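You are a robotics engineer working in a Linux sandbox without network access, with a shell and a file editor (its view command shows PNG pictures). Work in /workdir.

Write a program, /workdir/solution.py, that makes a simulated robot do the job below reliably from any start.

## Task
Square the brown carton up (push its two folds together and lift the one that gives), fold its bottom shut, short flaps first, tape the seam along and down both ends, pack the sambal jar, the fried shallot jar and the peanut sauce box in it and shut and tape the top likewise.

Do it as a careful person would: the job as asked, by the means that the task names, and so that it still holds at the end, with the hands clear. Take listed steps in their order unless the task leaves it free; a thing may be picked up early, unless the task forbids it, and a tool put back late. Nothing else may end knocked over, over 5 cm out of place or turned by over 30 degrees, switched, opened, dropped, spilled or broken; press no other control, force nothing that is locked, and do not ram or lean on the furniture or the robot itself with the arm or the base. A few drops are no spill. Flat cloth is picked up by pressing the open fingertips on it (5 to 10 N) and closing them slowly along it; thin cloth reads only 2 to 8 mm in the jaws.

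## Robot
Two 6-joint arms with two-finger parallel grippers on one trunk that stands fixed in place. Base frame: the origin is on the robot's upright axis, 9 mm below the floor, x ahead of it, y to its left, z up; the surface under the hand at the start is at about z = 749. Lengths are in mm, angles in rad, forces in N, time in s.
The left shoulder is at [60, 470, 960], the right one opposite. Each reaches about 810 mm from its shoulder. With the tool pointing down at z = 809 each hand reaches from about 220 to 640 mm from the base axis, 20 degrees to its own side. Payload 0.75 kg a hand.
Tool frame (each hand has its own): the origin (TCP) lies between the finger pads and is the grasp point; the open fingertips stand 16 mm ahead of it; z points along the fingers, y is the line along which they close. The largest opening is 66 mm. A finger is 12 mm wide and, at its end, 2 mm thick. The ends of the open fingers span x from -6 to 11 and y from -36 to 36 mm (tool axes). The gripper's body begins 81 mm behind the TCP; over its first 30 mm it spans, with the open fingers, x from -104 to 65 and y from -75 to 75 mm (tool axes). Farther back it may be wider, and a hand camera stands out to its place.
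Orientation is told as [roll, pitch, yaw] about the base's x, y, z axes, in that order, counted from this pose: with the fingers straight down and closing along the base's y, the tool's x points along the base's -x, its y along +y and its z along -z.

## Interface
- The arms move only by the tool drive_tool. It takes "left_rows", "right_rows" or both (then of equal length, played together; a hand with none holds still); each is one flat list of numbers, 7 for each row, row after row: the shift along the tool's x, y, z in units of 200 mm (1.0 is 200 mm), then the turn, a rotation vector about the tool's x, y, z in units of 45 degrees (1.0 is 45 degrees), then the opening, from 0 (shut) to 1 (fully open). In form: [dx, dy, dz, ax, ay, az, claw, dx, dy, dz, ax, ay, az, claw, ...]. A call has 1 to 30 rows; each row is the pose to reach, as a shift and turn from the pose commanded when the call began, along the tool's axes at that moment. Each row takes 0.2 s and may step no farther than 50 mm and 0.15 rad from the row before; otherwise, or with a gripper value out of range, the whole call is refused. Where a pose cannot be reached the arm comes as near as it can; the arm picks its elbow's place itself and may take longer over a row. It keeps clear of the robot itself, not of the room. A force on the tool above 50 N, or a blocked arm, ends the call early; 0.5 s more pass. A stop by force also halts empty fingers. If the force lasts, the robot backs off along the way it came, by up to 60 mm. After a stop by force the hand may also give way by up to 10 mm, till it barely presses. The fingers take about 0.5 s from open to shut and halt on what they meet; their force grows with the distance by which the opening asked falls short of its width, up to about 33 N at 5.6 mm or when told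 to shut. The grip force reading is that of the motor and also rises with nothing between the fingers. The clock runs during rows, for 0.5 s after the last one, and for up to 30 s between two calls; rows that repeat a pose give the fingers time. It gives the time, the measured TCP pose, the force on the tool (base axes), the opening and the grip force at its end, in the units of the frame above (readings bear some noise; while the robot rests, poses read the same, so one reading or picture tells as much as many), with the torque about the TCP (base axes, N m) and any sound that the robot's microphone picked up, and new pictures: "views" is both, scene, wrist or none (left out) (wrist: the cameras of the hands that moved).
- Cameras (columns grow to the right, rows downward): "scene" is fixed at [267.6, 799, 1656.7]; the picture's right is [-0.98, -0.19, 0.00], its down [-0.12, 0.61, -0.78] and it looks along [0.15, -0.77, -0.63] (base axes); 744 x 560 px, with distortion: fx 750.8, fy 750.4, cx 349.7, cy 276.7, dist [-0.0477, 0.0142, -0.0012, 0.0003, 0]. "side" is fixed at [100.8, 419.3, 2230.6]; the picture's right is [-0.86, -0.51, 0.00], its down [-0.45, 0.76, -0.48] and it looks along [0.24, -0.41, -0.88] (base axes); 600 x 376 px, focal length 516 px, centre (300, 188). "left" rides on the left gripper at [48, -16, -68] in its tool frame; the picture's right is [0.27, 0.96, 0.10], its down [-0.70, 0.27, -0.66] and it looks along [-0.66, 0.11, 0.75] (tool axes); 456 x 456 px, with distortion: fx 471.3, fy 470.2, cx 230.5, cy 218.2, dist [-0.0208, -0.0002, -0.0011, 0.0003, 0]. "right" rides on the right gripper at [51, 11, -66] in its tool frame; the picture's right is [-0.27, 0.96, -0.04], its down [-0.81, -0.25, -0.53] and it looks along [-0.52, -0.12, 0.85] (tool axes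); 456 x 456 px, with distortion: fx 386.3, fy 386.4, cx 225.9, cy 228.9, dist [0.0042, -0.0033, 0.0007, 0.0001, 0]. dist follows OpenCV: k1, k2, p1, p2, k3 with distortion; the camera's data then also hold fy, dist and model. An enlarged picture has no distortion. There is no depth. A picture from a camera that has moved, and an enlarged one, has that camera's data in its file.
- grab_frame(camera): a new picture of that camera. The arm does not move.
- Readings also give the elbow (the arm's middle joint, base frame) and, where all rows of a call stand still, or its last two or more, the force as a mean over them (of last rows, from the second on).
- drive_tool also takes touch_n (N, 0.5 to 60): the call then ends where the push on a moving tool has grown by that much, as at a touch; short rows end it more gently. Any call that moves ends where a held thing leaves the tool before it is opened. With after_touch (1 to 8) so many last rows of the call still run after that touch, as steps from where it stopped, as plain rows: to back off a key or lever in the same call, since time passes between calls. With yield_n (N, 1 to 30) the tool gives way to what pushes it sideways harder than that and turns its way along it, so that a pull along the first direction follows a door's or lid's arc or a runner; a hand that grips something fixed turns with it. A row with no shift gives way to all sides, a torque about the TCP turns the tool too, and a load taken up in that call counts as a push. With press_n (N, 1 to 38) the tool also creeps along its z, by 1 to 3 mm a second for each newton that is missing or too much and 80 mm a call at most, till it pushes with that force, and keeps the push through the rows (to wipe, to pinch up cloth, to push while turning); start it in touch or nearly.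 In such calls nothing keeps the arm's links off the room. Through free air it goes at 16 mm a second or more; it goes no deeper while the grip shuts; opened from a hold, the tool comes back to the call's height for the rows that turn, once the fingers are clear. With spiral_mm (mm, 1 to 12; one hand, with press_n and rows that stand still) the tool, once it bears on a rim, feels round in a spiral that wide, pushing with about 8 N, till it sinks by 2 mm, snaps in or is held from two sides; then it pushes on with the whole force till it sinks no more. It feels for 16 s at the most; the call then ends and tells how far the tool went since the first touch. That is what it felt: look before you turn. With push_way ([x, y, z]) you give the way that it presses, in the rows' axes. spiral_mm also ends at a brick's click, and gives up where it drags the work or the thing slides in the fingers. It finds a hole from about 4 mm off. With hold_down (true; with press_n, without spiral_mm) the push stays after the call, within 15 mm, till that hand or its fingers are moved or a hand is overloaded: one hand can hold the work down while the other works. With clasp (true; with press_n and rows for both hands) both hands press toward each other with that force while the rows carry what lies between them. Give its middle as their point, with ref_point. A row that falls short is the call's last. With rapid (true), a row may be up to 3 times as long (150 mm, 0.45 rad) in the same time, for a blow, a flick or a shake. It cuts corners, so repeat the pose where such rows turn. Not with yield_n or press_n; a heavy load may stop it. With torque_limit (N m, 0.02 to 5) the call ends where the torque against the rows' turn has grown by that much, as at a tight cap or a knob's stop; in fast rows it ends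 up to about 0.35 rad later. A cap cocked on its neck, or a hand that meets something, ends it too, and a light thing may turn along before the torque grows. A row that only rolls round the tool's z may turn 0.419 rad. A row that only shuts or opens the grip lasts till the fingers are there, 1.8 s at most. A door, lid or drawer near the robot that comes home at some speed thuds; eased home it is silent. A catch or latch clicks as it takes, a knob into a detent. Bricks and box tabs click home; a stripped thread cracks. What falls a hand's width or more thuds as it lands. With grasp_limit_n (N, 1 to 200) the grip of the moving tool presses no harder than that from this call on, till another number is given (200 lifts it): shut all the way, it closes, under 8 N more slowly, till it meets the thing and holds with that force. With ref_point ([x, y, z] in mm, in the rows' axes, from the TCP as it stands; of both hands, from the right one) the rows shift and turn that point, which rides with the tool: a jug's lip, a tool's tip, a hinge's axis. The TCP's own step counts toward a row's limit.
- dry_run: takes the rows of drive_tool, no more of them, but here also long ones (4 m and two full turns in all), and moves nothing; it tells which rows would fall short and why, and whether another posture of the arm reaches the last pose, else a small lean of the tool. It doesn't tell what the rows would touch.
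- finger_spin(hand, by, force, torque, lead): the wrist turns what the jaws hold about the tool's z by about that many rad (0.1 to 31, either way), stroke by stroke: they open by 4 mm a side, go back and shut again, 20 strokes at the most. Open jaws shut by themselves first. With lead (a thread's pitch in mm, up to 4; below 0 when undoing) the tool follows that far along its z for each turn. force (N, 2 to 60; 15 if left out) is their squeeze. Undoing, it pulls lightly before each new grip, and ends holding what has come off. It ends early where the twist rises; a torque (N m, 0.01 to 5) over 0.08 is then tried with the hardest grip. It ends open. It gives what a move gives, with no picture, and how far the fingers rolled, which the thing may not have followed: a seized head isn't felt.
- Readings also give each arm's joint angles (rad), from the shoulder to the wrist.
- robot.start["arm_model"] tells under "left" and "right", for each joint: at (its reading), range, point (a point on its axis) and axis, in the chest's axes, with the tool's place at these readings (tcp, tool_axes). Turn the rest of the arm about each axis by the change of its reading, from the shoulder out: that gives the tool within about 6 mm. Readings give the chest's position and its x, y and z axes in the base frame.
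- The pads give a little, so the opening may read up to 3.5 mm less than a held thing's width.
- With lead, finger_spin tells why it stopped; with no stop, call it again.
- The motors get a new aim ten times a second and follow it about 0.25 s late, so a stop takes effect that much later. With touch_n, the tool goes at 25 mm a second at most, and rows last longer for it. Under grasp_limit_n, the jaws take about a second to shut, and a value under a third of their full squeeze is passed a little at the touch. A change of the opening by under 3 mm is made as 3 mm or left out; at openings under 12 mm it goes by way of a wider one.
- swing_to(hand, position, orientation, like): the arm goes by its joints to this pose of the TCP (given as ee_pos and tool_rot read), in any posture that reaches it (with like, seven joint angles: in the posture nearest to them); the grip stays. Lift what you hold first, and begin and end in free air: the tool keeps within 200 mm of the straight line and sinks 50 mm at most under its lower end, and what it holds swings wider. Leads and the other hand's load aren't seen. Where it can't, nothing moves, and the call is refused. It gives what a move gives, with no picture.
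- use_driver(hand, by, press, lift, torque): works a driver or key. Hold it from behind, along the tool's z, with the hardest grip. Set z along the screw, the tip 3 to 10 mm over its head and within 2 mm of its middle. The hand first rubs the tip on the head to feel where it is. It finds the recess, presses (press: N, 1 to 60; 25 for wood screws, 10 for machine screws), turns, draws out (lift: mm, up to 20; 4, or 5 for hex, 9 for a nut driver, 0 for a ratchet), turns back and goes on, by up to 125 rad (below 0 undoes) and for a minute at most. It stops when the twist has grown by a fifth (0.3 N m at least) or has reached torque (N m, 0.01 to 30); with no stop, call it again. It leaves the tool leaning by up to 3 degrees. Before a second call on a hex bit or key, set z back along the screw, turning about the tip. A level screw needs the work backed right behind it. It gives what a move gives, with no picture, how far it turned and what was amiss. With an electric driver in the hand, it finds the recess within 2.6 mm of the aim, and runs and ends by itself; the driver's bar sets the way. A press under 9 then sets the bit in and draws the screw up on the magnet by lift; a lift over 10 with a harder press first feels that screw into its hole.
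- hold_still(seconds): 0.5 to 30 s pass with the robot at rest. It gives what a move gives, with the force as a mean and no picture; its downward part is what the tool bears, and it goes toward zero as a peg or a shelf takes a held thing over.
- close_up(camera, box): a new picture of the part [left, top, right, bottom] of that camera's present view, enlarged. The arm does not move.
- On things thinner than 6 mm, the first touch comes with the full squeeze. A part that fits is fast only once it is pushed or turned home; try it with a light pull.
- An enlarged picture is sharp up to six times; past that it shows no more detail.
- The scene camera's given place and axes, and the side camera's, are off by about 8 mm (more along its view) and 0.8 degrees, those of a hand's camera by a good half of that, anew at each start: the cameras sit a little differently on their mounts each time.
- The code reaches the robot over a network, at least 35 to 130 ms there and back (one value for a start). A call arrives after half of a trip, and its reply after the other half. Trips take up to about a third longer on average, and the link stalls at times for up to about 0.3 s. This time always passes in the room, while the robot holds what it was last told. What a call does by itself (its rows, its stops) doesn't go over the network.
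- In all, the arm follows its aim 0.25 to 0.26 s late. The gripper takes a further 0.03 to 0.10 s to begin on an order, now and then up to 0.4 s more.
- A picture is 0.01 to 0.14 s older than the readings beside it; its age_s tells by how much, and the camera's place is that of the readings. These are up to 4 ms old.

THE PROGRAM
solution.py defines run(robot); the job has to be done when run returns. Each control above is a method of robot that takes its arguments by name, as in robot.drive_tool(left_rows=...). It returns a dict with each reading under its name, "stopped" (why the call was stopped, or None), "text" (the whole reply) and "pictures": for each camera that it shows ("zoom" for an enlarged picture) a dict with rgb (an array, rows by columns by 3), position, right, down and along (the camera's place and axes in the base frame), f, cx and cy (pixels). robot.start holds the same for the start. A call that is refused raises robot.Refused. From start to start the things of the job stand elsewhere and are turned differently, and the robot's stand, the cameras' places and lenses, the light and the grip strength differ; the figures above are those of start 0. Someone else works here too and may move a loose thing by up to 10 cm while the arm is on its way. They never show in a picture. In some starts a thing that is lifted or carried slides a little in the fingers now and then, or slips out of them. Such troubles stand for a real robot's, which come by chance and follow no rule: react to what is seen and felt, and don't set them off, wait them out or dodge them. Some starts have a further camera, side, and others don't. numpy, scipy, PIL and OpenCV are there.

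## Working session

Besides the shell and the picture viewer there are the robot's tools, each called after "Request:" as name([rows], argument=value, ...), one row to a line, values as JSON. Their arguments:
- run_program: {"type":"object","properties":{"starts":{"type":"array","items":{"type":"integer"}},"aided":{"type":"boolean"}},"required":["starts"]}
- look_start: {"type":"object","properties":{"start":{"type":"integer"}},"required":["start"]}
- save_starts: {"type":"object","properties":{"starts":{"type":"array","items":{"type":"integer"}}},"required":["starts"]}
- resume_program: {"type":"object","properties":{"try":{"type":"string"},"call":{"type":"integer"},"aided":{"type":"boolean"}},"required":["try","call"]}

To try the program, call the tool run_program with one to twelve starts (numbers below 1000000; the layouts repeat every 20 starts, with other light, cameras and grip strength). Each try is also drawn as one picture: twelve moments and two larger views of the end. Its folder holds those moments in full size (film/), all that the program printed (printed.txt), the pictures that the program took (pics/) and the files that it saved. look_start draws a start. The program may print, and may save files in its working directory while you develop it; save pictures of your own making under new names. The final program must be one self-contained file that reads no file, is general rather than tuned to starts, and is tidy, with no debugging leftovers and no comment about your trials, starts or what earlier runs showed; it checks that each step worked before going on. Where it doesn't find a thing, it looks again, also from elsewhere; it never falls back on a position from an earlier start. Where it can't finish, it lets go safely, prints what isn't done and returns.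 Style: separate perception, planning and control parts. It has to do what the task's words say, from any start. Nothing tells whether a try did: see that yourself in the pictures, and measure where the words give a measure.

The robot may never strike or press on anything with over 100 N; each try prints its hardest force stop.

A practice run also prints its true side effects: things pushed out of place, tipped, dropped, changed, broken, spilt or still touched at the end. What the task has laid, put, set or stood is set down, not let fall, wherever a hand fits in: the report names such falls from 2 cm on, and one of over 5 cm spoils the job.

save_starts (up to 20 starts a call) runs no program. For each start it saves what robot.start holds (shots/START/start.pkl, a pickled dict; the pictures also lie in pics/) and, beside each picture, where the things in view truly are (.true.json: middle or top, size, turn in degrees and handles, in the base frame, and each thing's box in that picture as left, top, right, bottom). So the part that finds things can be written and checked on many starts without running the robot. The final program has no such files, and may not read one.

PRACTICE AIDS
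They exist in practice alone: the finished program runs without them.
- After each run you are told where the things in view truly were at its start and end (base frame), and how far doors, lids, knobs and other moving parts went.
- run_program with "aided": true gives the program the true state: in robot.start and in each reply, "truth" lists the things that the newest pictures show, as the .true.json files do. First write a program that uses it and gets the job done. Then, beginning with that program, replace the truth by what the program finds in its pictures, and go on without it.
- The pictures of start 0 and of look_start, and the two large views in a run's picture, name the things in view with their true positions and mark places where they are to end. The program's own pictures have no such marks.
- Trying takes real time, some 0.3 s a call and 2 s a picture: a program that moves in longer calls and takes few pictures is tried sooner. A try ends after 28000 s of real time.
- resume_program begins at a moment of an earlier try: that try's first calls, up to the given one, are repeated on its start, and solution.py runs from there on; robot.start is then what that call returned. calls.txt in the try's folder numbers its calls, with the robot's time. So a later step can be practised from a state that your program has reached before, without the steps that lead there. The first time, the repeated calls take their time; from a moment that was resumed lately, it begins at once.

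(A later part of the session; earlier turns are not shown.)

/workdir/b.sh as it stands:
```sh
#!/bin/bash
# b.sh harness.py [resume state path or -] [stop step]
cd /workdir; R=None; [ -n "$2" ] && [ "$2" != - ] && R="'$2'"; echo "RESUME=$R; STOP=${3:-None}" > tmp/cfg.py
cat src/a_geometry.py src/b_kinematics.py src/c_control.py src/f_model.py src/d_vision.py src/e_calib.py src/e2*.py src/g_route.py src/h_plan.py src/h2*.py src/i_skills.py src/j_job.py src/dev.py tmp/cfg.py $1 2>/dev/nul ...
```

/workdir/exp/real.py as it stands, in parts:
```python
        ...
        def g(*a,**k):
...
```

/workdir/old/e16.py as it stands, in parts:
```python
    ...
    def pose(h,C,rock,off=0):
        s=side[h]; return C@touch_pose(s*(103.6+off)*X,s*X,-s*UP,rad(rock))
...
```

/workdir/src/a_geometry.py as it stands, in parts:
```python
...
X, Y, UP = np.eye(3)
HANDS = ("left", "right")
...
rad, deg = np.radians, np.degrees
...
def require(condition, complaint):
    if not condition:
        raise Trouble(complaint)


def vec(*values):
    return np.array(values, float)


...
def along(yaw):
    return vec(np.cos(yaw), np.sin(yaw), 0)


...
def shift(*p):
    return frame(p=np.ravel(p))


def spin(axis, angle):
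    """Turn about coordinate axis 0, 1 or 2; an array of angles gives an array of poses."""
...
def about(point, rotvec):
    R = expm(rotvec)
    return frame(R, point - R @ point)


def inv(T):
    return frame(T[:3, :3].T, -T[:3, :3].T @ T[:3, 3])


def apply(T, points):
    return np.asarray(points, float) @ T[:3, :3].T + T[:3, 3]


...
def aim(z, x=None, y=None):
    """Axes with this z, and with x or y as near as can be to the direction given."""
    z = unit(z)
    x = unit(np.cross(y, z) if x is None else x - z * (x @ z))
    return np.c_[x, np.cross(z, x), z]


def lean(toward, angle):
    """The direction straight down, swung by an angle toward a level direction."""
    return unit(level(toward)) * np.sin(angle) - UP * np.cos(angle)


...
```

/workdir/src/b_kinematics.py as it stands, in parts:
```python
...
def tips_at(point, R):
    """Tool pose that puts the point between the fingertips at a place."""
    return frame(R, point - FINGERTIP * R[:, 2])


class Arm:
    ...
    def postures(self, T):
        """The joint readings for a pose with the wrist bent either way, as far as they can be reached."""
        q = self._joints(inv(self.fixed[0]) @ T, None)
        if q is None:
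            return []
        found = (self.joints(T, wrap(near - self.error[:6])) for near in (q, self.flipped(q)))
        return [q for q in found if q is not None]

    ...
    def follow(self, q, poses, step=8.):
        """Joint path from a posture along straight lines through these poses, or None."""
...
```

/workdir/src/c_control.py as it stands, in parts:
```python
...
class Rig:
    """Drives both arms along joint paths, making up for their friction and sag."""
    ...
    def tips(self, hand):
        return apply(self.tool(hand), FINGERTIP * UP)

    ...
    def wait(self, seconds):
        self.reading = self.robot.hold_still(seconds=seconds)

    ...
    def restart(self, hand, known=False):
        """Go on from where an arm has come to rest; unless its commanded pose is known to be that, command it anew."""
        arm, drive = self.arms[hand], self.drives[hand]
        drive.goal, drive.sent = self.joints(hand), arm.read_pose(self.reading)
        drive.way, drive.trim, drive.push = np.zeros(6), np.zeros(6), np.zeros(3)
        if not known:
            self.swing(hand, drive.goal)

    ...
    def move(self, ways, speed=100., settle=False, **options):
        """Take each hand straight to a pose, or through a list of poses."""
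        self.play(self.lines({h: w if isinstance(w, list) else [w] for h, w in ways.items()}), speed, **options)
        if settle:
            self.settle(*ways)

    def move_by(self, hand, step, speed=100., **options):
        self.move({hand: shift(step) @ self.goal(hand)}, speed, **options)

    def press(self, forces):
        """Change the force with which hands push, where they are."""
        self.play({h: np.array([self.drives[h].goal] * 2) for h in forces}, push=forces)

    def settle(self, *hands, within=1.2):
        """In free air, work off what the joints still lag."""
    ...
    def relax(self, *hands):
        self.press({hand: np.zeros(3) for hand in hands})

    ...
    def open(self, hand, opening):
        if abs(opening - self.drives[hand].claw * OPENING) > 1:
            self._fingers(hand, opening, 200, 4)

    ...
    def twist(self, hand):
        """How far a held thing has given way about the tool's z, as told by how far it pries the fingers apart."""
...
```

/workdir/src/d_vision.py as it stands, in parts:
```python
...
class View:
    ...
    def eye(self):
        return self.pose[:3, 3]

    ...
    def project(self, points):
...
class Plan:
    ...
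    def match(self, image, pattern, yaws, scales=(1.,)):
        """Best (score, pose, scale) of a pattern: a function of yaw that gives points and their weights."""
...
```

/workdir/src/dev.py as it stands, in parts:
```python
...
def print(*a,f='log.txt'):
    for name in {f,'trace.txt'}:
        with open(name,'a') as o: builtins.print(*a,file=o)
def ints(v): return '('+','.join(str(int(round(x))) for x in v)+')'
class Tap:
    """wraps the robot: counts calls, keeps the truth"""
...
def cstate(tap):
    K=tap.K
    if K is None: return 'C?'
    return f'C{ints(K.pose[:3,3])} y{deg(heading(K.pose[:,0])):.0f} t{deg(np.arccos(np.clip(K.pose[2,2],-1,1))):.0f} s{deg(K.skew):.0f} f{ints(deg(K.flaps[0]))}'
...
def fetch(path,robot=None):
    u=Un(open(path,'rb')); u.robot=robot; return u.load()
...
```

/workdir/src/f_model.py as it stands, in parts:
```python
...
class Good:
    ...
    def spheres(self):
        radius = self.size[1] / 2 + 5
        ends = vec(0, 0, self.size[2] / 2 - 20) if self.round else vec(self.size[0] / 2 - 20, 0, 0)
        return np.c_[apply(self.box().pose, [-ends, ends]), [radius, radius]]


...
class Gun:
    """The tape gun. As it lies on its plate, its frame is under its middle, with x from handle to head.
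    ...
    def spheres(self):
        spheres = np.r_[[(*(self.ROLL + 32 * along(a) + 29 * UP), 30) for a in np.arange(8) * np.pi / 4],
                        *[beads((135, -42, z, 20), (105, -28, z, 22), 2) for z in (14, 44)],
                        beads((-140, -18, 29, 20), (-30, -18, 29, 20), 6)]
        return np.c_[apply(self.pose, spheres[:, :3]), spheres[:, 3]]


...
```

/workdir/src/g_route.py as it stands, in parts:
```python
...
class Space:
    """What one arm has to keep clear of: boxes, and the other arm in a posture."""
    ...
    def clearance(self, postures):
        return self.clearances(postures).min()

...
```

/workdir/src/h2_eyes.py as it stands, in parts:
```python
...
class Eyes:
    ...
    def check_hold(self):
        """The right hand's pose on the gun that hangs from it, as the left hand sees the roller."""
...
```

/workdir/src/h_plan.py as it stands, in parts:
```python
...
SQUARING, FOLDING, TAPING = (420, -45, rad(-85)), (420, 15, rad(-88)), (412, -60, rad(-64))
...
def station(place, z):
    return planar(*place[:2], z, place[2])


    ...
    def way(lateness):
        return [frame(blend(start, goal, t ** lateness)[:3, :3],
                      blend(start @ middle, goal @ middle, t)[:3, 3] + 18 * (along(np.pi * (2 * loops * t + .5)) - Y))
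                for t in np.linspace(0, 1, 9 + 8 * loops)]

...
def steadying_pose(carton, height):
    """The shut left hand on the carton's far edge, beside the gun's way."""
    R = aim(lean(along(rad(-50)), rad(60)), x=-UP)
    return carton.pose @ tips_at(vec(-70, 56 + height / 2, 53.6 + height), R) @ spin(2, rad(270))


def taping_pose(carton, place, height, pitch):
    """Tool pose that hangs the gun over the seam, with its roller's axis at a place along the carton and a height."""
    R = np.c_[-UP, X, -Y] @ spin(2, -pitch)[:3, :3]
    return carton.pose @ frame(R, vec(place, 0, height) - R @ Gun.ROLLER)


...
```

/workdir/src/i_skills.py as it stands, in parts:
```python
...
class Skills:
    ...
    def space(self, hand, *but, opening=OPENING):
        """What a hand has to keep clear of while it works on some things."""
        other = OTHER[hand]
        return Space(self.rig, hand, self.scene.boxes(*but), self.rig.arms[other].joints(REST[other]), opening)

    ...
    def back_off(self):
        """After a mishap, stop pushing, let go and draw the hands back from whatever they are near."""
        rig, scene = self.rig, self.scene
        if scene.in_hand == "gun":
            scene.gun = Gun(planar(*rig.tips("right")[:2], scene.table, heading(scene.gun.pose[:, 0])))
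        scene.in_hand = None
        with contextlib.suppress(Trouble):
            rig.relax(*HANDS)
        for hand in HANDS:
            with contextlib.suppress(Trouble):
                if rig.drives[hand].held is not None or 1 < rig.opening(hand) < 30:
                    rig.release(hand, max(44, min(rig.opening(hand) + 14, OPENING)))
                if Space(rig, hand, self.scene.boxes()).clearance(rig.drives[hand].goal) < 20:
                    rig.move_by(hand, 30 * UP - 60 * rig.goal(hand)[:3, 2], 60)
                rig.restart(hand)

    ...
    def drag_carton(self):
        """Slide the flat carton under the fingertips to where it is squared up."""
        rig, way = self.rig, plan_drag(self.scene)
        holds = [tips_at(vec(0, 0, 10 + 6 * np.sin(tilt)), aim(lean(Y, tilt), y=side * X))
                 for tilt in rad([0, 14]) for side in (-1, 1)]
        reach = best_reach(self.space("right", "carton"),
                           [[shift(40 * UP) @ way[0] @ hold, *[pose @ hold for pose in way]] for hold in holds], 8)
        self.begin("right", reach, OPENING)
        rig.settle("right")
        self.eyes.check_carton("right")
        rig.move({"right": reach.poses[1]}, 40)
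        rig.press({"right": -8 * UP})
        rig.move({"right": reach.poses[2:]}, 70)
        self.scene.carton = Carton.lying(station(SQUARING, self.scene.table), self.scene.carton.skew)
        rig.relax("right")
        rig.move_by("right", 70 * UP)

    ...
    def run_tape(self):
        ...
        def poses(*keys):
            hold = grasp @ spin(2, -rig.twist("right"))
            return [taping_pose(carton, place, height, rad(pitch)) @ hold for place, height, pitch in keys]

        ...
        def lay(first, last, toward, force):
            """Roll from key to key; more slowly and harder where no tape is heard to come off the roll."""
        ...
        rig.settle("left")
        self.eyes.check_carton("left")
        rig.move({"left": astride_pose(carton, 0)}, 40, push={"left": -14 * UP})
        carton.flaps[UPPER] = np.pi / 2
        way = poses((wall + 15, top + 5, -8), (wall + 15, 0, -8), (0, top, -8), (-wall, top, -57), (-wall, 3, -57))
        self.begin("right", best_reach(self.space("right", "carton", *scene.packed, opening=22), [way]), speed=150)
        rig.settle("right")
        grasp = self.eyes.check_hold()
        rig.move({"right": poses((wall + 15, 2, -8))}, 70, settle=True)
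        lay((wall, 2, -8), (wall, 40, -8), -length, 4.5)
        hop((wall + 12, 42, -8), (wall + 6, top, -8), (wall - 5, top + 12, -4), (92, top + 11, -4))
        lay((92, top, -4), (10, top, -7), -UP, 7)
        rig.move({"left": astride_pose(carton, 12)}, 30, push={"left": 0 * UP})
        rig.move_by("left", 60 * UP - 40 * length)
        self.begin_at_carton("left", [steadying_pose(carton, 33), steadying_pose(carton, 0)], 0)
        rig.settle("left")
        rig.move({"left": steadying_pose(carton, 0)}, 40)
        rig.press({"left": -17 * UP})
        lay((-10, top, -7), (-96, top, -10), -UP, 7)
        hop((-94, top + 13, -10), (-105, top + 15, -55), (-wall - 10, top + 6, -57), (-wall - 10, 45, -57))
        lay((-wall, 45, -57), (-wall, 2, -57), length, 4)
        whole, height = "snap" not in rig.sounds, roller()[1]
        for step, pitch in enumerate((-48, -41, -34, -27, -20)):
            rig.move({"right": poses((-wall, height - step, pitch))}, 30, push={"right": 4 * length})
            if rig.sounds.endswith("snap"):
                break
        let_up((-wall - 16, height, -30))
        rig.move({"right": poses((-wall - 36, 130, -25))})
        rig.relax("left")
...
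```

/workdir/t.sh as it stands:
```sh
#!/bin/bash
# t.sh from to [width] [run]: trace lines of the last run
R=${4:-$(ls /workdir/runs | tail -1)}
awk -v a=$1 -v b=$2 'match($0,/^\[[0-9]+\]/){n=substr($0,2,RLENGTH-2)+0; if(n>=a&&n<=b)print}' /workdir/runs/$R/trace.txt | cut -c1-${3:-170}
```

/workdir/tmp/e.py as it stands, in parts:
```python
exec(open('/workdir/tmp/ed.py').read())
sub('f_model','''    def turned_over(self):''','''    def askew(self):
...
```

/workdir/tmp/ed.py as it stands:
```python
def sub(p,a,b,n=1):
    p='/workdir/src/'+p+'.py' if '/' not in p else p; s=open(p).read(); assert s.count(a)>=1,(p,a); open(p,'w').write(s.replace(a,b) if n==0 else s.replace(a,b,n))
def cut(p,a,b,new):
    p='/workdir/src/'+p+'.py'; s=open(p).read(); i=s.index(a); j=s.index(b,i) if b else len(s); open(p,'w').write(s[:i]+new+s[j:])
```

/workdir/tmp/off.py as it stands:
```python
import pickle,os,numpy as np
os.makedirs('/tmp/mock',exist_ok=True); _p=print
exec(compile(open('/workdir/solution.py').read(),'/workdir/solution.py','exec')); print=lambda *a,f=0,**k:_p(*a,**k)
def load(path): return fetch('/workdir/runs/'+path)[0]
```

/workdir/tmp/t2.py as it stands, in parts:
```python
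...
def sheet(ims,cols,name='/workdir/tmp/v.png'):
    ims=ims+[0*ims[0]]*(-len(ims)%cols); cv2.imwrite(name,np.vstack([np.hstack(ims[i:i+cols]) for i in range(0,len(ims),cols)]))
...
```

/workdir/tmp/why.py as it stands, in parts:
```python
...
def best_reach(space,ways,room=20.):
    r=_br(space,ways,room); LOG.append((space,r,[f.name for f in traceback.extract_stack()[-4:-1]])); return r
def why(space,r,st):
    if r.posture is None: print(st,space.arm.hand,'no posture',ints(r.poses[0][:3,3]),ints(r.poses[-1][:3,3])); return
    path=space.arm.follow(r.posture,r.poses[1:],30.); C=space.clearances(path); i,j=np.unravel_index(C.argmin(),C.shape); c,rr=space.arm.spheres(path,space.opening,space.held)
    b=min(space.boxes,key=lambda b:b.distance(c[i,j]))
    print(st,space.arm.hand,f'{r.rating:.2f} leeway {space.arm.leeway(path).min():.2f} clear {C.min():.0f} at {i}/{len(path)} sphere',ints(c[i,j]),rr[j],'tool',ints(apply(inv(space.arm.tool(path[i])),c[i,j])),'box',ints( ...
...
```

View /workdir/tmp/v.png

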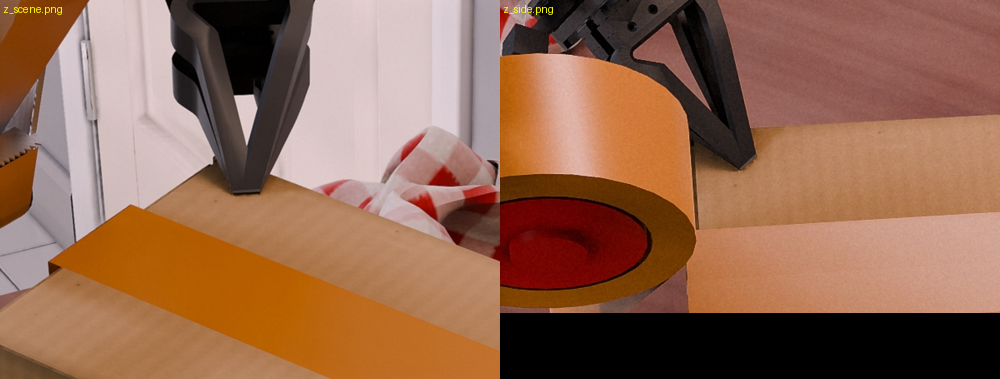

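```bash
cd /workdir; cat tmp/f5.py; grep -v "heard: snap'" runs/067_start6/log.txt | cut -c1-200; ./t.sh 280 322 150 067_start6; grep roller runs/067_start6/see.txt
```

```text
import sys; sys.argv=sys.argv[:1]; exec(open('/workdir/tmp/why.py').read())
rs=np.random.default_rng(0)
for k in range(8):
    j=fetch('/workdir/runs/'+('062_start29/state617.pkl' if k%2 else '062_start34/state270.pkl'),R())[0]; c=j.scene.carton; d=rs.uniform(-1,1,3)*(k>1)
    c.pose=shift(10*d[0],10*d[1],0)@station(TAPING,c.pose[2,3])@spin(2,rad(4*d[2])); LOG.clear()
    try: j.skills.tape_seam(); m='ok'
    except Trouble as e: m=str(e)
    print(ints(d*(10,10,4)),m,[round(r.rating,2) for s,r,st in LOG])
    if m!='ok': why(*LOG[-1])
calibrated 18 18 (3,4,0)
0-59 survey 133s   
59-113 set_goods_aside 120s   
113-165 square_up 129s C(421,-51,805) y-86 t90 s-2 f(0,0,0,0)  
165-188 turn_bottom_up 62s C(419,13,850) y-88 t0 s1 f(0,0,0,0)  
188-237 fold 143s C(417,17,850) y-87 t0 s3 f(89,53,89,53)  
  @312 [('tape_seam', 2554), ('run_tape', 2625), ('lay', 2611)] C(382,-11,850) y-64 t0 s0 f(87,52,87,52)
Trying to tape its bottom: a way of the right hand is out of its reach
  @403 [('tape_seam', 2554), ('run_tape', 2625), ('lay', 2612)] C(411,-68,850) y-64 t0 s0 f(87,52,87,52)
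Trying to tape its bottom: the tape does not take
  @503 [('tape_seam', 2554), ('run_tape', 2636), ('lay', 2612)] C(419,-69,850) y-58 t0 s0 f(90,90,90,90)
Trying to tape its bottom: the tape does not take
237-524 tape its bottom FAILED Trouble('3 tries to tape its bottom failed') [('require', 28)] C(419,-69,850) y-58 t0 s0 f(90,90,90,90)
[280] run_ta:2618 C(409,-63,850) y-64 t0 s0 f(90,90,90,90) |l e(-2,1,0) p(0,0,-14) o64 rigid(457,-134,-7) true(455,-139,-9) tw(0,-1) 
[281] run_ta:2621 C(409,-63,850) y-64 t0 s0 f(90,90,90,90) |r e(-94,-170,-163) p(0,0,0) o22 tw-0 F33 rigid(364,-95,45) true(365,-100,48) tw(0,0) 
[282] run_ta:2621 C(409,-63,850) y-64 t0 s0 f(90,90,90,90) |r e(1,0,-1) p(0,0,0) o22 tw0 F33 rigid(185,-114,41) true(187,-124,42) tw(0,-1) 
[284] run_ta:2621 C(409,-63,850) y-64 t0 s0 f(90,90,90,90) |r e(1,-1,-3) p(0,0,0) o22 tw0 F33 rigid(131,3,65) true(134,-7,64) tw(0,-1) 
[285] run_ta:2622 C(409,-63,850) y-64 t0 s0 f(90,90,90,90) |r e(0,0,-1) p(0,0,0) o22 tw0 F33 rigid(129,4,67) true(132,-3,66) tw(0,0) 
[287] run_ta:2624 C(409,-63,850) y-64 t0 s0 f(90,90,90,90) |r e(0,1,-1) p(0,0,0) o22 tw0 F33 rigid(128,10,2) true(133,0,2) tw(0,-1) 
[288] run_ta:2624 C(409,-63,850) y-64 t0 s0 f(90,90,90,90) |r e(-1,1,0) p(0,0,0) o22 tw0 F33 rigid(129,11,4) true(132,3,3) tw(0,0) 
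[289] run_ta:2624 C(409,-63,850) y-64 t0 s0 f(90,90,90,90) |r e(1,-3,0) p(0,0,0) o22 tw0 F33 rigid(131,10,4) true(133,1,-1) tw(-1,0) 
[290] run_ta:2624 C(409,-63,850) y-64 t0 s0 f(90,90,90,90) |r e(-1,1,0) p(0,0,0) o22 tw0 F33 rigid(128,10,4) true(129,0,-1) tw(-1,-1) 
[291] run_ta:2624 C(409,-63,850) y-64 t0 s0 f(90,90,90,90) |r e(-1,1,1) p(0,0,0) o22 tw0 F33 rigid(128,10,4) true(130,2,-1) tw(-1,0) 
[292] run_ta:2625 C(409,-63,850) y-64 t0 s0 f(90,90,90,90) |r e(0,-1,-1) p(0,0,0) o22 tw0 F33 rigid(115,10,2) true(116,1,-2) tw(-1,0) 
[293] run_ta:2625 C(409,-63,850) y-64 t0 s0 f(90,90,90,90) |r e(-1,1,-1) p(-2,4,0) o22 tw-0 F33 rigid(111,9,3) true(115,2,-3) tw(0,0) 
[294] run_ta:2625 C(409,-63,850) y-64 t0 s0 f(90,90,90,90) |r e(-1,2,-4) p(-2,5,0) o22 tw-0 F33 rigid(110,8,1) true(116,-2,-5) tw(1,-1) 
[295] run_ta:2625 C(409,-63,850) y-64 t0 s0 f(90,90,90,90) |r e(-3,4,-3) p(-3,5,0) o22 tw-1 F33 rigid(106,6,3) true(116,-4,-3) tw(2,-1) 
[296] run_ta:2625 C(409,-63,850) y-64 t0 s0 f(90,90,90,90) |r e(-5,6,-4) p(-3,6,0) o22 tw-3 F33 rigid(99,6,4) true(115,-3,-2) tw(4,-1) 
[297] run_ta:2625 C(409,-63,850) y-64 t0 s0 f(90,90,90,90) |r e(-5,6,-4) p(-3,6,0) o23 tw-5 F33 rigid(91,6,5) true(116,-1,-3) tw(6,0) 
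[298] run_ta:2625 C(409,-63,850) y-64 t0 s0 f(90,90,90,90) |r e(-6,7,-3) p(-3,7,0) o24 tw-8 F33 rigid(83,5,8) true(115,-2,-2) tw(9,0) 
[299] run_ta:2625 C(409,-63,850) y-64 t0 s0 f(90,90,90,90) |r e(-6,8,-3) p(-4,7,0) o25 tw-12 F33 rigid(71,5,11) true(116,-3,-1) tw(13,-1) 
[300] run_ta:2625 C(409,-63,850) y-64 t0 s0 f(90,90,90,90) |r e(-7,8,-3) p(-4,8,0) o26 tw-16 F33 rigid(60,4,15) true(114,-4,-1) tw(16,-1) 
[301] run_ta:2625 C(409,-63,850) y-64 t0 s0 f(90,90,90,90) |r e(-7,8,-4) p(-4,8,0) o27 tw-18 F33 rigid(54,3,17) true(115,-5,-1) tw(18,-1) 
[302] tape_s:2556 C(411,-64,850) y-64 t0 s0 f(90,88,90,88) |l e(0,0,1) p(0,0,0) o65 |r e(-1,0,-2) p(0,0,0) o26 tw-17 F33 rigid(61,6,19) true(116,-2,0)
[303] tape_s:2559 C(382,-11,850) y-64 t0 s0 f(87,52,87,52) |l e(-2,0,0) p(0,0,0) o66 rigid(121,8,19) true(124,0,6) tw(0,0) 
[304] tape_s:2559 C(382,-11,850) y-64 t0 s0 f(87,52,87,52) |r e(-1,0,-2) p(0,0,0) o22 tw-0 F33 rigid(121,8,79) true(124,0,66) tw(0,0) 
[305] tape_s:2563 C(382,-11,850) y-64 t0 s0 f(87,52,87,52) |r e(1,1,-5) p(0,0,0) o22 tw0 F33 rigid(329,35,174) true(343,25,167) tw(0,-1) 
[307] tape_s:2563 C(382,-11,850) y-64 t0 s0 f(87,52,87,52) |r e(-1,0,-1) p(0,0,0) o22 tw-0 F33 rigid(514,-134,-8) true(513,-133,-21) tw(0,-1) 
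[308] tape_s:2564 C(382,-11,850) y-64 t0 s0 f(87,52,87,52) |r e(54,86,47) p(0,0,0) o22 tw-0 F33 rigid(621,-119,-23) true(624,-112,-20) tw(0,-1) 
[309] tape_s:2564 C(382,-11,850) y-64 t0 s0 f(87,52,87,52) |r e(-1,1,-1) p(0,0,0) o22 tw-0 F33 rigid(759,-337,-91) true(770,-340,-91) tw(0,0) 
[310] leave_:2522 C(382,-11,850) y-64 t0 s0 f(87,52,87,52) |r e(-1,1,-1) p(0,0,0) o22 
[311] leave_:2522 C(382,-11,850) y-64 t0 s0 f(87,52,87,52) |r e(-1,2,-1) p(0,0,0) o44 
[312] leave_:2524 C(382,-11,850) y-64 t0 s0 f(87,52,87,52) |r e(0,0,0) p(0,0,0) o44 
[313] back_o:2257 C(382,-11,850) y-64 t0 s0 f(87,52,87,52) |l e(-1,0,1) p(0,0,0) o66 |r e(0,0,0) p(0,0,0) o44 
[316] C(382,-11,850) y-64 t0 s0 f(87,52,87,52) |l e(-1,-1,-1) p(0,0,0) o66 
[318] C(382,-11,850) y-64 t0 s0 f(87,52,87,52) |r e(0,0,0) p(0,0,0) o44 
[319] C(382,-11,850) y-64 t0 s0 f(87,52,87,52) |r e(-1,1,1) p(0,0,0) o66 
  [286] roller [1. 0. 6.] (1,3,7)
  [373] roller [ -4.   0. -17.] (-4,-1,-6)
  [442] roller [0. 0. 3.] (0,2,7)
```

```bash
cd /workdir && ./t.sh 372 394 150 067_start6 | cut -c1-6,17-31,56-; ./t.sh 444 492 150 067_start6 | cut -c1-6,13-37,56-
```

```text
[372] 2 C(409,-65,85090) |r e(0,-1,-1) p(0,0,0) o23 tw-6 F33 rigid(111,4,68) true(110,10,72) tw(-2,0) 
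[374] 4 C(409,-65,85090) |r e(2,-3,-1) p(0,0,0) o23 tw-5 F33 rigid(115,-12,1) true(117,-8,4) tw(-1,-1) 
[375] 4 C(409,-65,85090) |r e(1,-3,-1) p(0,0,0) o23 tw-5 F33 rigid(114,-13,1) true(116,-11,4) tw(-1,-1) 
[376] 4 C(409,-65,85090) |r e(1,-1,-1) p(0,0,0) o23 tw-5 F33 rigid(113,-14,1) true(115,-14,5) tw(0,-2) 
[377] 4 C(409,-65,85090) |r e(1,-2,-1) p(0,0,0) o23 tw-5 F34 rigid(111,-11,1) true(116,-12,4) tw(0,-3) 
[378] 4 C(409,-65,85090) |r e(0,0,0) p(0,0,0) o23 tw-5 F33 rigid(110,-14,2) true(116,-17,5) tw(1,-3) 
[379] 5 C(409,-65,85090) |r e(2,-3,-1) p(0,0,0) o23 tw-4 F33 rigid(102,-13,0) true(114,-31,5) tw(3,-8) 
[380] 5 C(409,-65,85090) |r e(-3,4,-1) p(-2,4,0) o23 tw-5 F34 rigid(95,-14,1) true(115,-33,5) tw(5,-9) 
[381] 5 C(409,-65,85090) |r e(-5,7,-2) p(-2,5,0) o24 tw-8 F33 rigid(86,-15,1) true(116,-33,3) tw(8,-9) 
[382] 5 C(409,-65,85090) |r e(-5,8,-2) p(-3,5,0) o24 tw-11 F33 rigid(76,-15,3) true(113,-33,4) tw(11,-8) 
[383] 5 C(409,-65,85090) |r e(-6,7,-3) p(-3,6,0) o26 tw-15 F33 rigid(67,-16,6) true(114,-34,5) tw(14,-8) 
[384] 5 C(409,-65,85090) |r e(-6,7,-3) p(-3,6,0) o27 tw-18 F33 rigid(57,-16,10) true(114,-33,4) tw(17,-8) 
[385] 5 C(409,-65,85090) |r e(-6,8,-3) p(-3,7,0) o28 tw-21 F33 rigid(47,-16,14) true(115,-32,3) tw(20,-8) 
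[386] 5 C(409,-65,85090) |r e(-6,6,-4) p(-4,7,0) o29 tw-22 F33 rigid(41,-16,18) true(114,-33,4) tw(23,-8) 
[387] 5 C(408,-64,85090) |r e(-6,7,-4) p(-4,8,0) o30 tw-23 F33 rigid(36,-16,20) true(114,-32,3) tw(24,-7) 
[388] 5 C(408,-64,85090) |r e(-6,7,-5) p(-4,8,0) o30 tw-24 F33 rigid(33,-16,21) true(115,-32,3) tw(25,-7) 
[389] 5 C(408,-64,85090) |r e(0,-1,-2) p(0,0,0) o27 tw-19 F33 rigid(54,-10,25) true(117,-30,7) tw(19,-8) 
[390] 5 C(408,-64,85090) |r e(1,-1,-1) p(0,0,0) o26 tw-15 F34 rigid(68,-11,20) true(115,-30,6) tw(14,-8) 
[391] 5 C(408,-64,85090) |r e(1,-2,-2) p(0,0,0) o24 tw-10 F33 rigid(82,-11,15) true(116,-31,6) tw(10,-8) 
[392] 5 C(408,-64,85090) |r e(0,0,-1) p(0,0,0) o23 tw-5 F33 rigid(95,-12,12) true(113,-32,6) tw(5,-9) 
[393] 5 C(408,-64,85090) |r e(1,-1,-2) p(0,0,0) o22 tw-1 F33 rigid(112,-12,9) true(120,-30,3) tw(1,-8) 
[394] 5 C(408,-65,85090) |r e(1,-1,0) p(0,0,0) o22 tw1 F33 rigid(130,-11,9) true(138,-30,4) tw(1,-8) 
[444] :2624 C(412,-68,850) y-6490) |r e(-1,0,-1) p(0,0,0) o22 tw0 F33 rigid(129,7,2) true(129,1,3) tw(-1,0) 
[445] :2624 C(412,-68,850) y-6490) |r e(0,-1,-1) p(0,0,0) o22 tw0 F33 rigid(130,6,2) true(133,1,3) tw(0,0) 
[446] :2624 C(412,-68,850) y-6490) |r e(-1,0,1) p(0,0,0) o22 tw0 F33 rigid(129,6,4) true(131,1,5) tw(0,0) 
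[447] :2624 C(412,-68,850) y-6490) |r e(0,-1,-1) p(0,0,0) o22 tw0 F32 rigid(129,7,2) true(132,1,2) tw(0,0) 
[448] :2625 C(412,-68,850) y-6490) |r e(1,-1,-1) p(0,0,0) o22 tw0 F33 rigid(115,6,1) true(116,2,3) tw(-1,0) 
[449] :2625 C(412,-68,850) y-6490) |r e(-1,2,-1) p(-2,4,0) o22 tw-0 F34 rigid(111,6,1) true(114,1,2) tw(0,0) rip
[450] :2625 C(412,-68,850) y-6490) |r e(-2,3,-5) p(-2,4,0) o22 tw-1 F33 rigid(107,3,18) true(117,-2,19) tw(2,0) rip
[451] :2625 C(412,-68,850) y-6490) |r e(-3,3,-4) p(-2,4,0) o22 tw-2 F33 rigid(105,3,37) true(115,0,37) tw(2,1) rip
[452] :2626 C(412,-68,850) y-6490) |r e(0,1,-1) p(0,0,0) o22 tw0 F33 rigid(118,7,42) true(123,1,42) tw(0,0) 
[453] :2626 C(412,-68,850) y-6490) |r e(0,2,0) p(0,0,0) o22 tw0 F34 rigid(124,7,43) true(129,0,43) tw(1,0) 
[454] :2626 C(412,-68,850) y-6490) |r e(1,-1,-4) p(0,0,0) o22 tw0 F33 rigid(91,6,70) true(95,1,70) tw(0,0) 
[455] :2626 C(412,-68,850) y-6490) |r e(-1,1,1) p(0,0,0) o22 tw0 F33 rigid(89,7,75) true(94,2,74) tw(0,0) 
[456] :2626 C(412,-68,850) y-6490) |r e(1,-1,-1) p(0,0,0) o22 tw0 F33 rigid(91,6,73) true(96,2,73) tw(1,1) 
[457] :2626 C(412,-68,850) y-6490) |r e(0,0,0) p(0,0,0) o22 tw0 F33 rigid(91,6,73) true(97,1,73) tw(1,0) 
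[458] :2627 C(412,-68,850) y-6490) |r e(0,0,1) p(0,0,0) o22 tw0 F33 rigid(90,6,63) true(94,2,63) tw(0,0) 
[459] :2627 C(412,-68,850) y-6490) |r e(0,2,0) p(0,0,-7) o22 tw0 F34 rigid(90,7,63) true(93,1,63) tw(0,0) rip
[460] :2627 C(412,-68,850) y-6490) |r e(3,-2,0) p(0,0,-7) o22 tw0 F33 rigid(74,8,63) true(79,1,63) tw(0,0) rip
[461] :2627 C(412,-68,850) y-6490) |r e(3,-2,0) p(0,0,-7) o22 tw0 F33 rigid(54,7,63) true(58,3,62) tw(0,0) rip
[462] :2627 C(412,-68,850) y-6490) |r e(3,-3,0) p(0,0,-7) o22 tw0 F33 rigid(35,7,62) true(39,1,63) tw(0,0) rip
[463] :2627 C(412,-68,850) y-6490) |r e(3,-2,0) p(0,0,-7) o22 tw0 F33 rigid(14,7,62) true(19,3,62) tw(0,0) rip
[464] :2628 C(412,-67,850) y-6490) |l e(-2,-2,0) p(0,0,0) o66 rigid(14,6,62) true(18,2,62) tw(0,0) 
[465] :2629 C(412,-67,850) y-6490) |l e(1,0,0) p(0,0,0) o66 rigid(14,6,62) true(18,2,62) tw(0,0) 
[466] :2630 C(412,-67,850) y-6490) |l e(1,1,0) p(0,0,0) o0 rigid(14,6,62) true(18,2,62) tw(0,0) 
[467] :2630 C(412,-67,850) y-6490) |l e(0,0,1) p(0,0,0) o0 rigid(14,6,62) true(19,1,62) tw(1,0) 
[468] :2632 C(412,-67,850) y-6490) |l e(1,1,0) p(0,0,0) o0 rigid(14,6,62) true(19,1,62) tw(1,0) 
[469] :2633 C(412,-68,850) y-6490) |l e(1,1,-4) p(0,0,-17) o0 rigid(13,6,62) true(17,2,62) tw(0,0) 
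[470] :2634 C(412,-68,850) y-6490) |r e(3,-2,0) p(0,0,-7) o22 tw0 F33 rigid(-6,7,62) true(-3,3,62) tw(0,0) rip
[471] :2634 C(412,-68,850) y-6490) |r e(3,-2,0) p(0,0,-7) o22 tw0 F33 rigid(-6,7,62) true(-3,3,62) tw(0,0) 
[472] :2634 C(412,-68,850) y-6490) |r e(3,-2,0) p(0,0,-7) o22 tw0 F33 rigid(-27,7,62) true(-24,2,62) tw(0,0) rip
[473] :2634 C(412,-68,850) y-6490) |r e(3,-2,-1) p(0,0,-7) o22 tw0 F33 rigid(-47,6,62) true(-43,1,63) tw(0,0) rip
[474] :2634 C(412,-68,850) y-6490) |r e(4,-2,-1) p(0,0,-7) o22 tw0 F33 rigid(-67,7,62) true(-63,3,62) tw(0,0) rip
[475] :2634 C(412,-68,850) y-6490) |r e(4,-2,-1) p(0,0,-7) o22 tw0 F33 rigid(-86,7,62) true(-82,4,62) tw(0,0) rip
[476] :2635 C(412,-68,850) y-6490) |r e(0,0,-3) p(0,0,0) o22 tw0 F32 rigid(-95,3,72) true(-91,-1,73) tw(0,0) 
[477] :2635 C(412,-68,850) y-6490) |r e(0,0,-3) p(0,0,0) o22 tw0 F33 rigid(-127,4,43) true(-124,0,44) tw(0,0) 
[478] :2635 C(412,-68,850) y-6490) |r e(0,0,-3) p(0,0,0) o22 tw0 F33 rigid(-126,4,43) true(-123,-1,45) tw(0,-1) 
[479] :2635 C(412,-68,850) y-6490) |r e(0,0,1) p(0,0,0) o22 tw0 F33 rigid(-128,5,46) true(-125,1,47) tw(0,0) 
[480] :2636 C(412,-68,850) y-6490) |r e(-1,1,3) p(0,0,0) o22 tw0 F33 rigid(-119,5,47) true(-115,3,50) tw(0,0) 
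[481] :2636 C(415,-69,850) y-6390) |r e(10,-5,10) p(2,-4,0) o22 tw0 F33 rigid(-109,13,58) true(-106,9,58) tw(0,0) rip
[482] :2636 C(415,-69,850) y-6390) |r e(4,-1,24) p(2,-4,0) o22 tw0 F33 rigid(-110,15,57) true(-107,12,56) tw(0,0) 
[483] :2636 C(415,-69,850) y-6290) |r e(4,-1,25) p(2,-4,0) o22 tw0 F33 rigid(-110,15,56) true(-108,12,56) tw(0,0) 
[484] :2636 C(415,-69,850) y-6290) |r e(4,-1,26) p(2,-5,0) o22 tw0 F33 rigid(-110,16,57) true(-108,12,56) tw(0,0) 
[485] :2636 C(418,-70,850) y-6190) |r e(4,-2,25) p(3,-5,0) o22 tw0 F33 rigid(-110,16,56) true(-106,12,57) tw(1,0) 
[486] :2636 C(418,-70,850) y-6190) |r e(4,-2,26) p(3,-6,0) o22 tw0 F33 rigid(-110,16,56) true(-107,12,55) tw(0,0) 
[487] :2636 C(419,-70,850) y-6090) |r e(4,-1,26) p(3,-6,0) o22 tw0 F33 rigid(-111,17,56) true(-108,14,56) tw(0,0) 
[488] :2636 C(422,-71,850) y-5990) |r e(4,-1,25) p(3,-7,0) o22 tw0 F33 rigid(-111,17,55) true(-109,13,54) tw(0,0) 
[489] :2636 C(422,-71,850) y-5990) |r e(4,-1,26) p(4,-7,0) o22 tw0 F33 rigid(-111,17,55) true(-109,13,54) tw(0,0) 
[490] :2636 C(422,-71,850) y-5990) |r e(4,-1,27) p(4,-8,0) o22 tw0 F33 rigid(-111,17,55) true(-107,13,55) tw(0,0) 
[491] :2636 C(422,-71,850) y-5990) |r e(1,-1,0) p(0,0,0) o22 tw0 F33 rigid(-133,11,18) true(-129,5,21) tw(1,-1) 
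[492] :2556 C(419,-70,850) y-5990) |l e(-1,1,-3) p(0,0,0) o0 |r e(0,-1,0) p(0,0,0) o22 tw0 F33 rigid(-131,12,18) true(-128,6,2
```

```bash
cd /workdir && cat > tmp/h1.py <<'EOF'
import re,glob
for p in sorted(glob.glob('runs/0[56]*/trace.txt')):
    seq=[];side=None
    def out():
        if seq: print(p[5:16],side,' '.join(seq))
        seq.clear()
    for l in open(p):
        m=re.match(r'\[(\d+)\] run_ta.* t0 .*\|r e\S+ p\((-?\d+),(-?\d+),0\).* true\((-?\d+),(-?\d+),(-?\d+)\) tw\S+ ?(.*)',l)
        if m and abs(int(m[3]))>=2:
            side='R' if int(m[4])>0 else 'L'; seq.append(m[6]+('*' if 'rip' in m[7] else '')+('!' if 'snap' in m[7] else ''))
        else: out()
EOF
python3 tmp/h1.py | sort -k2,2 -s | cut -c1-90; cat > tmp/h2.py <<'EOF'
exec(open('/workdir/tmp/t2.py').read())
ims=[]
for n in (286,373):
    d=fetch(f'/workdir/runs/067_start6/see{n}_roller.pkl'); v=d['views'][0]; g=d['more'][0]; im=v.rgb[...,::-1].copy()
    for z in (-24,24):
        for x in (-12,12): cv2.circle(im,tuple(np.int32(v.project(apply(g.pose,Gun.ROLLER+(x,0,z))))),2,(255,0,0),-1)
    ims.append(im)
sheet(ims,2)
EOF
python3 tmp/h2.py; ./t.sh 356 372 170 067_start6 | cut -c1-18,62-
```

```text
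056_start9/ L 33 23 17 9 4 -11 -29 -14 -10 -4 2 7
056_start9/ L 39 26 22 15 8 -8 -25 -11 -9 -4 1 7
056_start9/ L 27 19 13 8 1 -15 -32 -19 -12 -8 -2 4
056_start9/ L 36 29 23 11
056_start9/ L 9*! -9 -26 -10 -9 -3 2 8
056_start9/ L 42 30 25 18 13 -3 -22 -6 -6 -4 1 7
056_start9/ L 35 26 21 15 9 -7 -26 -10 -8!
058_start9/ L 25 16 9 14 7 15 5 10 -10 -14 -15 -10 -19 -9 -19 -12 -31 -31 -32 -28 -36 -27 
059_start9/ L 28 26* 4* -4 -4 -8 -3 -9 0 -13 -5 -5!
060_start1/ L 39* 14* -10* -8 -8!
061_start1/ L 37* 14* -7* -7 -5!
062_start28 L 40* 21* -1* 1 0!
062_start29 L 37* 15* -5* -5 -4!
062_start29 L 39* 18* 1*
062_start29 L 1*!
062_start34 L 25 9
062_start34 L -6*! -5 -6!
063_start25 L 31* -2* -5 -3!
064_start34 L 26 24* -11* -11 -11!
067_start10 L 26 24* -7* -8 -9!
067_start10 L 33* 11 10 8*
067_start10 L -10*! -9*
067_start10 L -11*!
067_start15 L 32 32* 3* 0 1!
067_start43 L 43* 24* 3* 4 5!
067_start56 L 24* -7* -8 -8!
067_start56 L 39* 14 15 13 11 11 10 8*
067_start56 L -8*! -8 -8!
067_start6/ L 58* 56 56 56 57 55 56 54 54 55
056_start9/ R 4 5 9 11 13* 30 57*
056_start9/ R 3 5 8 10* 27 31 56*
056_start9/ R 0 2 6 9* 25* 44*
056_start9/ R 3 4 6 10 13* 29
056_start9/ R 56*
056_start9/ R 3 4 7 8 12* 29 55*
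056_start9/ R 2 4 6 8* 26 30 53*
058_start9/ R -3 -3 0 -5 0 -6 3 -4 13 16 17 14* 19 11 21* 31 31 35 31 35 29 38*
059_start9/ R 7 5 8 5* 21* 38*
060_start1/ R -1 -2 1* 17* 34*
061_start1/ R -2 -2 0 0 1* 22* 33*
062_start25 R -6 -6 -5 -4 -3 -3 -1 -2
062_start25 R -2 -1 0 0 0 0 1* 18* 29 31 32*
062_start28 R 1* 19* 36*
062_start29 R -1 0 1 3* 21* 34*
062_start29 R 0*
062_start29 R 20*! 38*
062_start34 R 1 1 1* 18* 34*
062_start34 R -1 -2 0 0 0 0 0 1* 21* 29 31*
063_start25 R 1* 19* 35*
064_start34 R 1 0 1* 18* 32*
067_start10 R 0* 20* 36*
067_start10 R 0*
067_start10 R 17*! 35*
067_start15 R 1 1* 19* 35*
067_start43 R 1* 19* 36*
067_start56 R -1 -2 0 0* 17* 29 31*
067_start56 R 1*
067_start56 R 17*! 35*
067_start6/ R -3 -5 -3 -2 -3 -2 -1 -1 -1
067_start6/ R 5 3 4 5 4 3 4 3 3
067_start6/ R 2* 19* 37*
[356] grip_g:2510  e(1,0,0) p(0,0,0) o44 
[357] grip_g:2510  e(0,0,0) p(0,0,0) o44 
[359] grip_g:2515  e(0,0,0) p(0,0,0) o44 
[360] grip_g:2516  e(-1,1,-1) p(0,0,0) o22 
[361] tape_s:2550  e(2,-62,-178) p(0,0,0) o23 tw-6 F33 rigid(561,-118,-15) true(567,-133,-20) tw(-2,-1) 
[362] tape_s:2550  e(-1,-1,-1) p(0,0,0) o23 tw-6 F33 rigid(456,-138,-8) true(467,-149,-4) tw(-1,0) 
[363] run_ta:2615  e(1,0,0) p(0,0,0) o66 rigid(456,-138,-9) true(467,-149,-4) tw(-2,0) 
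[367] run_ta:2618  e(-3,2,0) p(0,0,-14) o64 rigid(455,-139,-9) true(464,-148,-4) tw(-2,-1) 
[368] run_ta:2621  e(2,0,-3) p(0,0,0) o23 tw-6 F33 rigid(111,5,66) true(112,8,71) tw(-1,-1) 
[369] run_ta:2622  e(0,0,-2) p(0,0,0) o23 tw-6 F32 rigid(109,4,68) true(109,9,72) tw(-1,-1) 
[370] run_ta:2622  e(-1,1,1) p(0,0,0) o23 tw-6 F33 rigid(110,4,70) true(110,8,74) tw(-1,-1) 
[371] run_ta:2622  e(0,0,0) p(0,0,0) o23 tw-6 F33 rigid(108,4,70) true(109,7,74) tw(-1,-1) 
[372] run_ta:2622  e(0,-1,-1) p(0,0,0) o23 tw-6 F33 rigid(111,4,68) true(110,10,72) tw(-2,0) 
```

View /workdir/tmp/v.png

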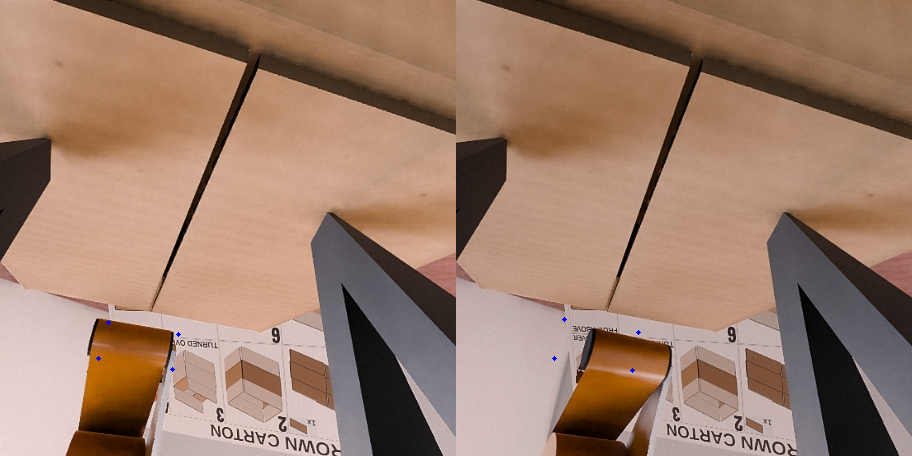

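```bash
cd /workdir; for r in runs/06[0-7]*; do echo -n "${r:5} "; grep -B1 "\] roller" $r/trace.txt | grep -o " o2[0-9] tw[-0-9]*" | tr '\n' ' '; done; python3 - <<'EOF'
exec(open('tmp/ed.py').read())
s=open('src/i_skills.py').read()
if '(wall, 7, -8)' not in s:
    sub('i_skills','''poses((wall + 15, 2, -8))}, 70, settle=True)
        lay((wall, 2, -8), (wall, 40, -8), -length, 4.5)''','''poses((wall + 15, 7, -8))}, 70, settle=True)
        lay((wall, 7, -8), (wall, 40, -8), -length, 4.5)''')
    sub('i_skills','''(-wall - 10, 45, -57))
        lay((-wall, 45, -57), (-wall, 2, -57), length, 4)''','''(-wall - 10, 41, -57))
        lay((-wall, 41, -57), (-wall, 3, -57), length, 4)''')
    sub('i_skills','''            rig.relax(*HANDS)
            for hand in HANDS:
                with contextlib.suppress(Trouble):
                    rig.move_by(hand, 60 * UP, 60)
            raise''','''            for hand in ("right", "left"):
                with contextlib.suppress(Trouble):
                    rig.relax(hand)
                    rig.move_by(hand, 70 * UP, 60)
            raise''')
    sub('i_skills','''        rig.settle("right")
        grasp = self.eyes.check_hold()''','''        rig.settle("right")
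        require(abs(rig.twist("right")) < rad(4), "the gun hangs askew in the fingers")
        grasp = self.eyes.check_hold()''')
    sub('h_plan','''    """The shut left hand on the carton's far edge, beside the gun's way."""
    R = aim(lean(along(rad(-50)), rad(60)), x=-UP)
    return carton.pose @ tips_at(vec(-70, 56 + height / 2, 53.6 + height), R)''','''    """The shut left hand on the carton's far edge, beside the gun's way. It lies flat there, as its tips would pierce the board."""
    R = aim(lean(along(rad(-50)), rad(73)), x=-UP)
    return carton.pose @ tips_at(vec(-64, 56 + height / 2, 54.6 + height), R)''')
EOF
cat > tmp/f6.py <<'EOF'
import sys; sys.argv=sys.argv[:1]; exec(open('/workdir/tmp/why.py').read())
for p in ('062_start34/state270.pkl','062_start29/state617.pkl'):
  for toward,tilt,x in ((-50,60,-70),(-50,73,-64),(-40,73,-60),(-60,73,-66),(-30,73,-56)):
    o=[]
    for d in ((0,0,0),(10,0,4),(-10,0,-4),(8,-8,-4)):
        j=fetch('/workdir/runs/'+p,R())[0]; c=j.scene.carton; c.flaps[0]=np.pi/2; c.pose=shift(d[0],d[1],0)@station(TAPING,c.pose[2,3])@spin(2,rad(d[2]))
        P=[c.pose@tips_at(vec(x,56+h/2,54.6+h),aim(lean(along(rad(toward)),rad(tilt)),x=-UP))@spin(2,rad(270)) for h in (33,0)]
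        sp=j.skills.space('left','carton',*j.scene.packed,opening=0); r=best_reach(sp,[P])
        if r.posture is None: o.append(None); continue
        q=sp.arm.follow(r.posture,P[1:])[-1]; g=Gun(np.eye(4)); S=g.spheres(); held=np.c_[apply(inv(Gun.GRASP),S[:,:3]),S[:,3]]; cl=[]
        j.rig.drives['left'].claw=0; Rig.w['left']=0
        for key,tw in (((10,62,-7),0),((-50,62,-8),0),((-96,62,-10),0),((-105,77,-55),0),((-116,3,-57),0),((-116,3,-57),18),((-116,3,-30),0),((-152,130,-25),0)):
            s2=Space(j.rig,'right',[],q,22,held); s2.boxes=[]; T=taping_pose(c,key[0],key[1],rad(key[2]))@Gun.GRASP@spin(2,-rad(tw))
            cl.append(max([s2.clearance(qq) for qq in s2.arm.postures(T)] or [99])+15)
        o.append((round(r.rating,2),ints(deg(q[3:5])),int(min(cl))))
    print(toward,tilt,o)
EOF
./b.sh exp/real.py -; echo; python3 tmp/f6.py
```

```text
060_start1  o22 tw0 061_start1  o22 tw0 062_start25  o22 tw0  o22 tw0 062_start28  o22 tw0 062_start29  o22 tw0  o22 tw0 062_start34  o22 tw0  o22 tw0 063_start25  o22 tw0 064_start34  o22 tw0 065_start25 066_start25 067_start10  o22 tw0  o22 tw0 067_start13 067_start15  o22 tw0 067_start17 067_start20 067_start27 067_start31 067_start32 067_start4 067_start43  o22 tw0 067_start56  o22 tw0  o22 tw0 067_start6  o22 tw0  o23 tw-6  o22 tw0 
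-50 60 [(1, '(-70,72)', 19), (1, '(-72,68)', 19), (1, '(-69,76)', 10), (1, '(-68,78)', 14)]
-50 73 [(1, '(-83,77)', 22), (1, '(-85,73)', 22), (1, '(-81,80)', 21), (np.float64(0.93), '(-81,82)', 12)]
-40 73 [(1, '(-90,67)', 23), (1, '(-93,63)', 23), (1, '(-87,70)', 16), (1, '(-86,71)', 20)]
-60 73 [(np.float64(0.88), '(-78,87)', 22), (1, '(-80,84)', 22), (np.float64(0.68), '(-77,91)', 10), (np.float64(0.15), '(-78,94)', 1)]
-30 73 [(1, '(-99,57)', 10), (1, '(-103,54)', 10), (1, '(-96,60)', 10), (1, '(-94,61)', 10)]
-50 60 [(1, '(-66,70)', 19), (1, '(-68,66)', 19), (np.float64(0.99), '(-63,74)', 15), (np.float64(0.75), '(-62,76)', 12)]
-50 73 [(np.float64(0.76), '(-78,77)', 22), (np.float64(0.88), '(-81,73)', 22), (np.float64(0.64), '(-75,80)', 22), (np.float64(0.39), '(-74,82)', 22)]
-40 73 [(1, '(-86,67)', 23), (1, '(-90,64)', 23), (np.float64(0.97), '(-83,70)', 18), (np.float64(0.78), '(-82,71)', 17)]
-60 73 [(np.float64(0.35), '(-72,87)', 22), (np.float64(0.5), '(-74,83)', 22), (np.float64(0.17), '(-70,91)', 22), None]
-30 73 [(1, '(-98,59)', 11), (1, '(-102,56)', 11), (1, '(-93,62)', 11), (1, '(-91,62)', 11)]
```

```bash
cd /workdir && cat > exp/stuck.py <<'EOF'
def run(robot):
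    tap=Tap(robot); job,i,tap.n,T=fetch('/workdir/runs/067_start15/fail.pkl',tap); tap.n=309; rig=tap.rig=job.rig; rig.reading=robot.start
    rig.drives['left'].claw=0; rig.drives['left'].held=None; rig.drives['right'].claw=0
    rig.restart('left'); rig.restart('right'); rig.move_by('right',60*UP+60*tap.K.pose[:3,0],60); print(cstate(tap))
    def pose(h,tilt,sp,x=-70,y=56): return tap.K.pose@tips_at(vec(x,y,53.6+h),aim(lean(along(rad(-50)),rad(tilt)),x=-UP))@spin(2,rad(sp))
    for tilt,sp,o,forces in ((64,270,0,(12,17)),(60,270,8,(12,17)),(60,270,0,(8,12,14,17,20))):
        rig.open('left',o); P=pose(o*.43,tilt,sp)
        for f in forces:
            rig.move({'left':shift(14*UP)@P},40,settle=True); rig.move({'left':P},40); rig.press({'left':-f*UP}); z=[apply(inv(tap.K.pose),rig.tips('left'))]
            rig.wait(30); z.append(apply(inv(tap.K.pose),rig.tips('left'))); rig.relax('left'); rig.move({'left':shift(18*UP)@P},40)
            print(tilt,o,f,*z,cstate(tap))
            if tap.K.pose[2,3]>864: break
        else: continue
        break
    for step in (rad(12),rad(-24),rad(-20)):
        if tap.K.pose[2,3]<864: break
        P=about(apply(P,16*UP),step*P[:3,0])@P; rig.move({'left':shift(-3*UP)@P},40); rig.move({'left':shift(18*UP)@P},40); print('rock',deg(step),cstate(tap))
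EOF
./b.sh exp/stuck.py -
```

```text
(no output)
```

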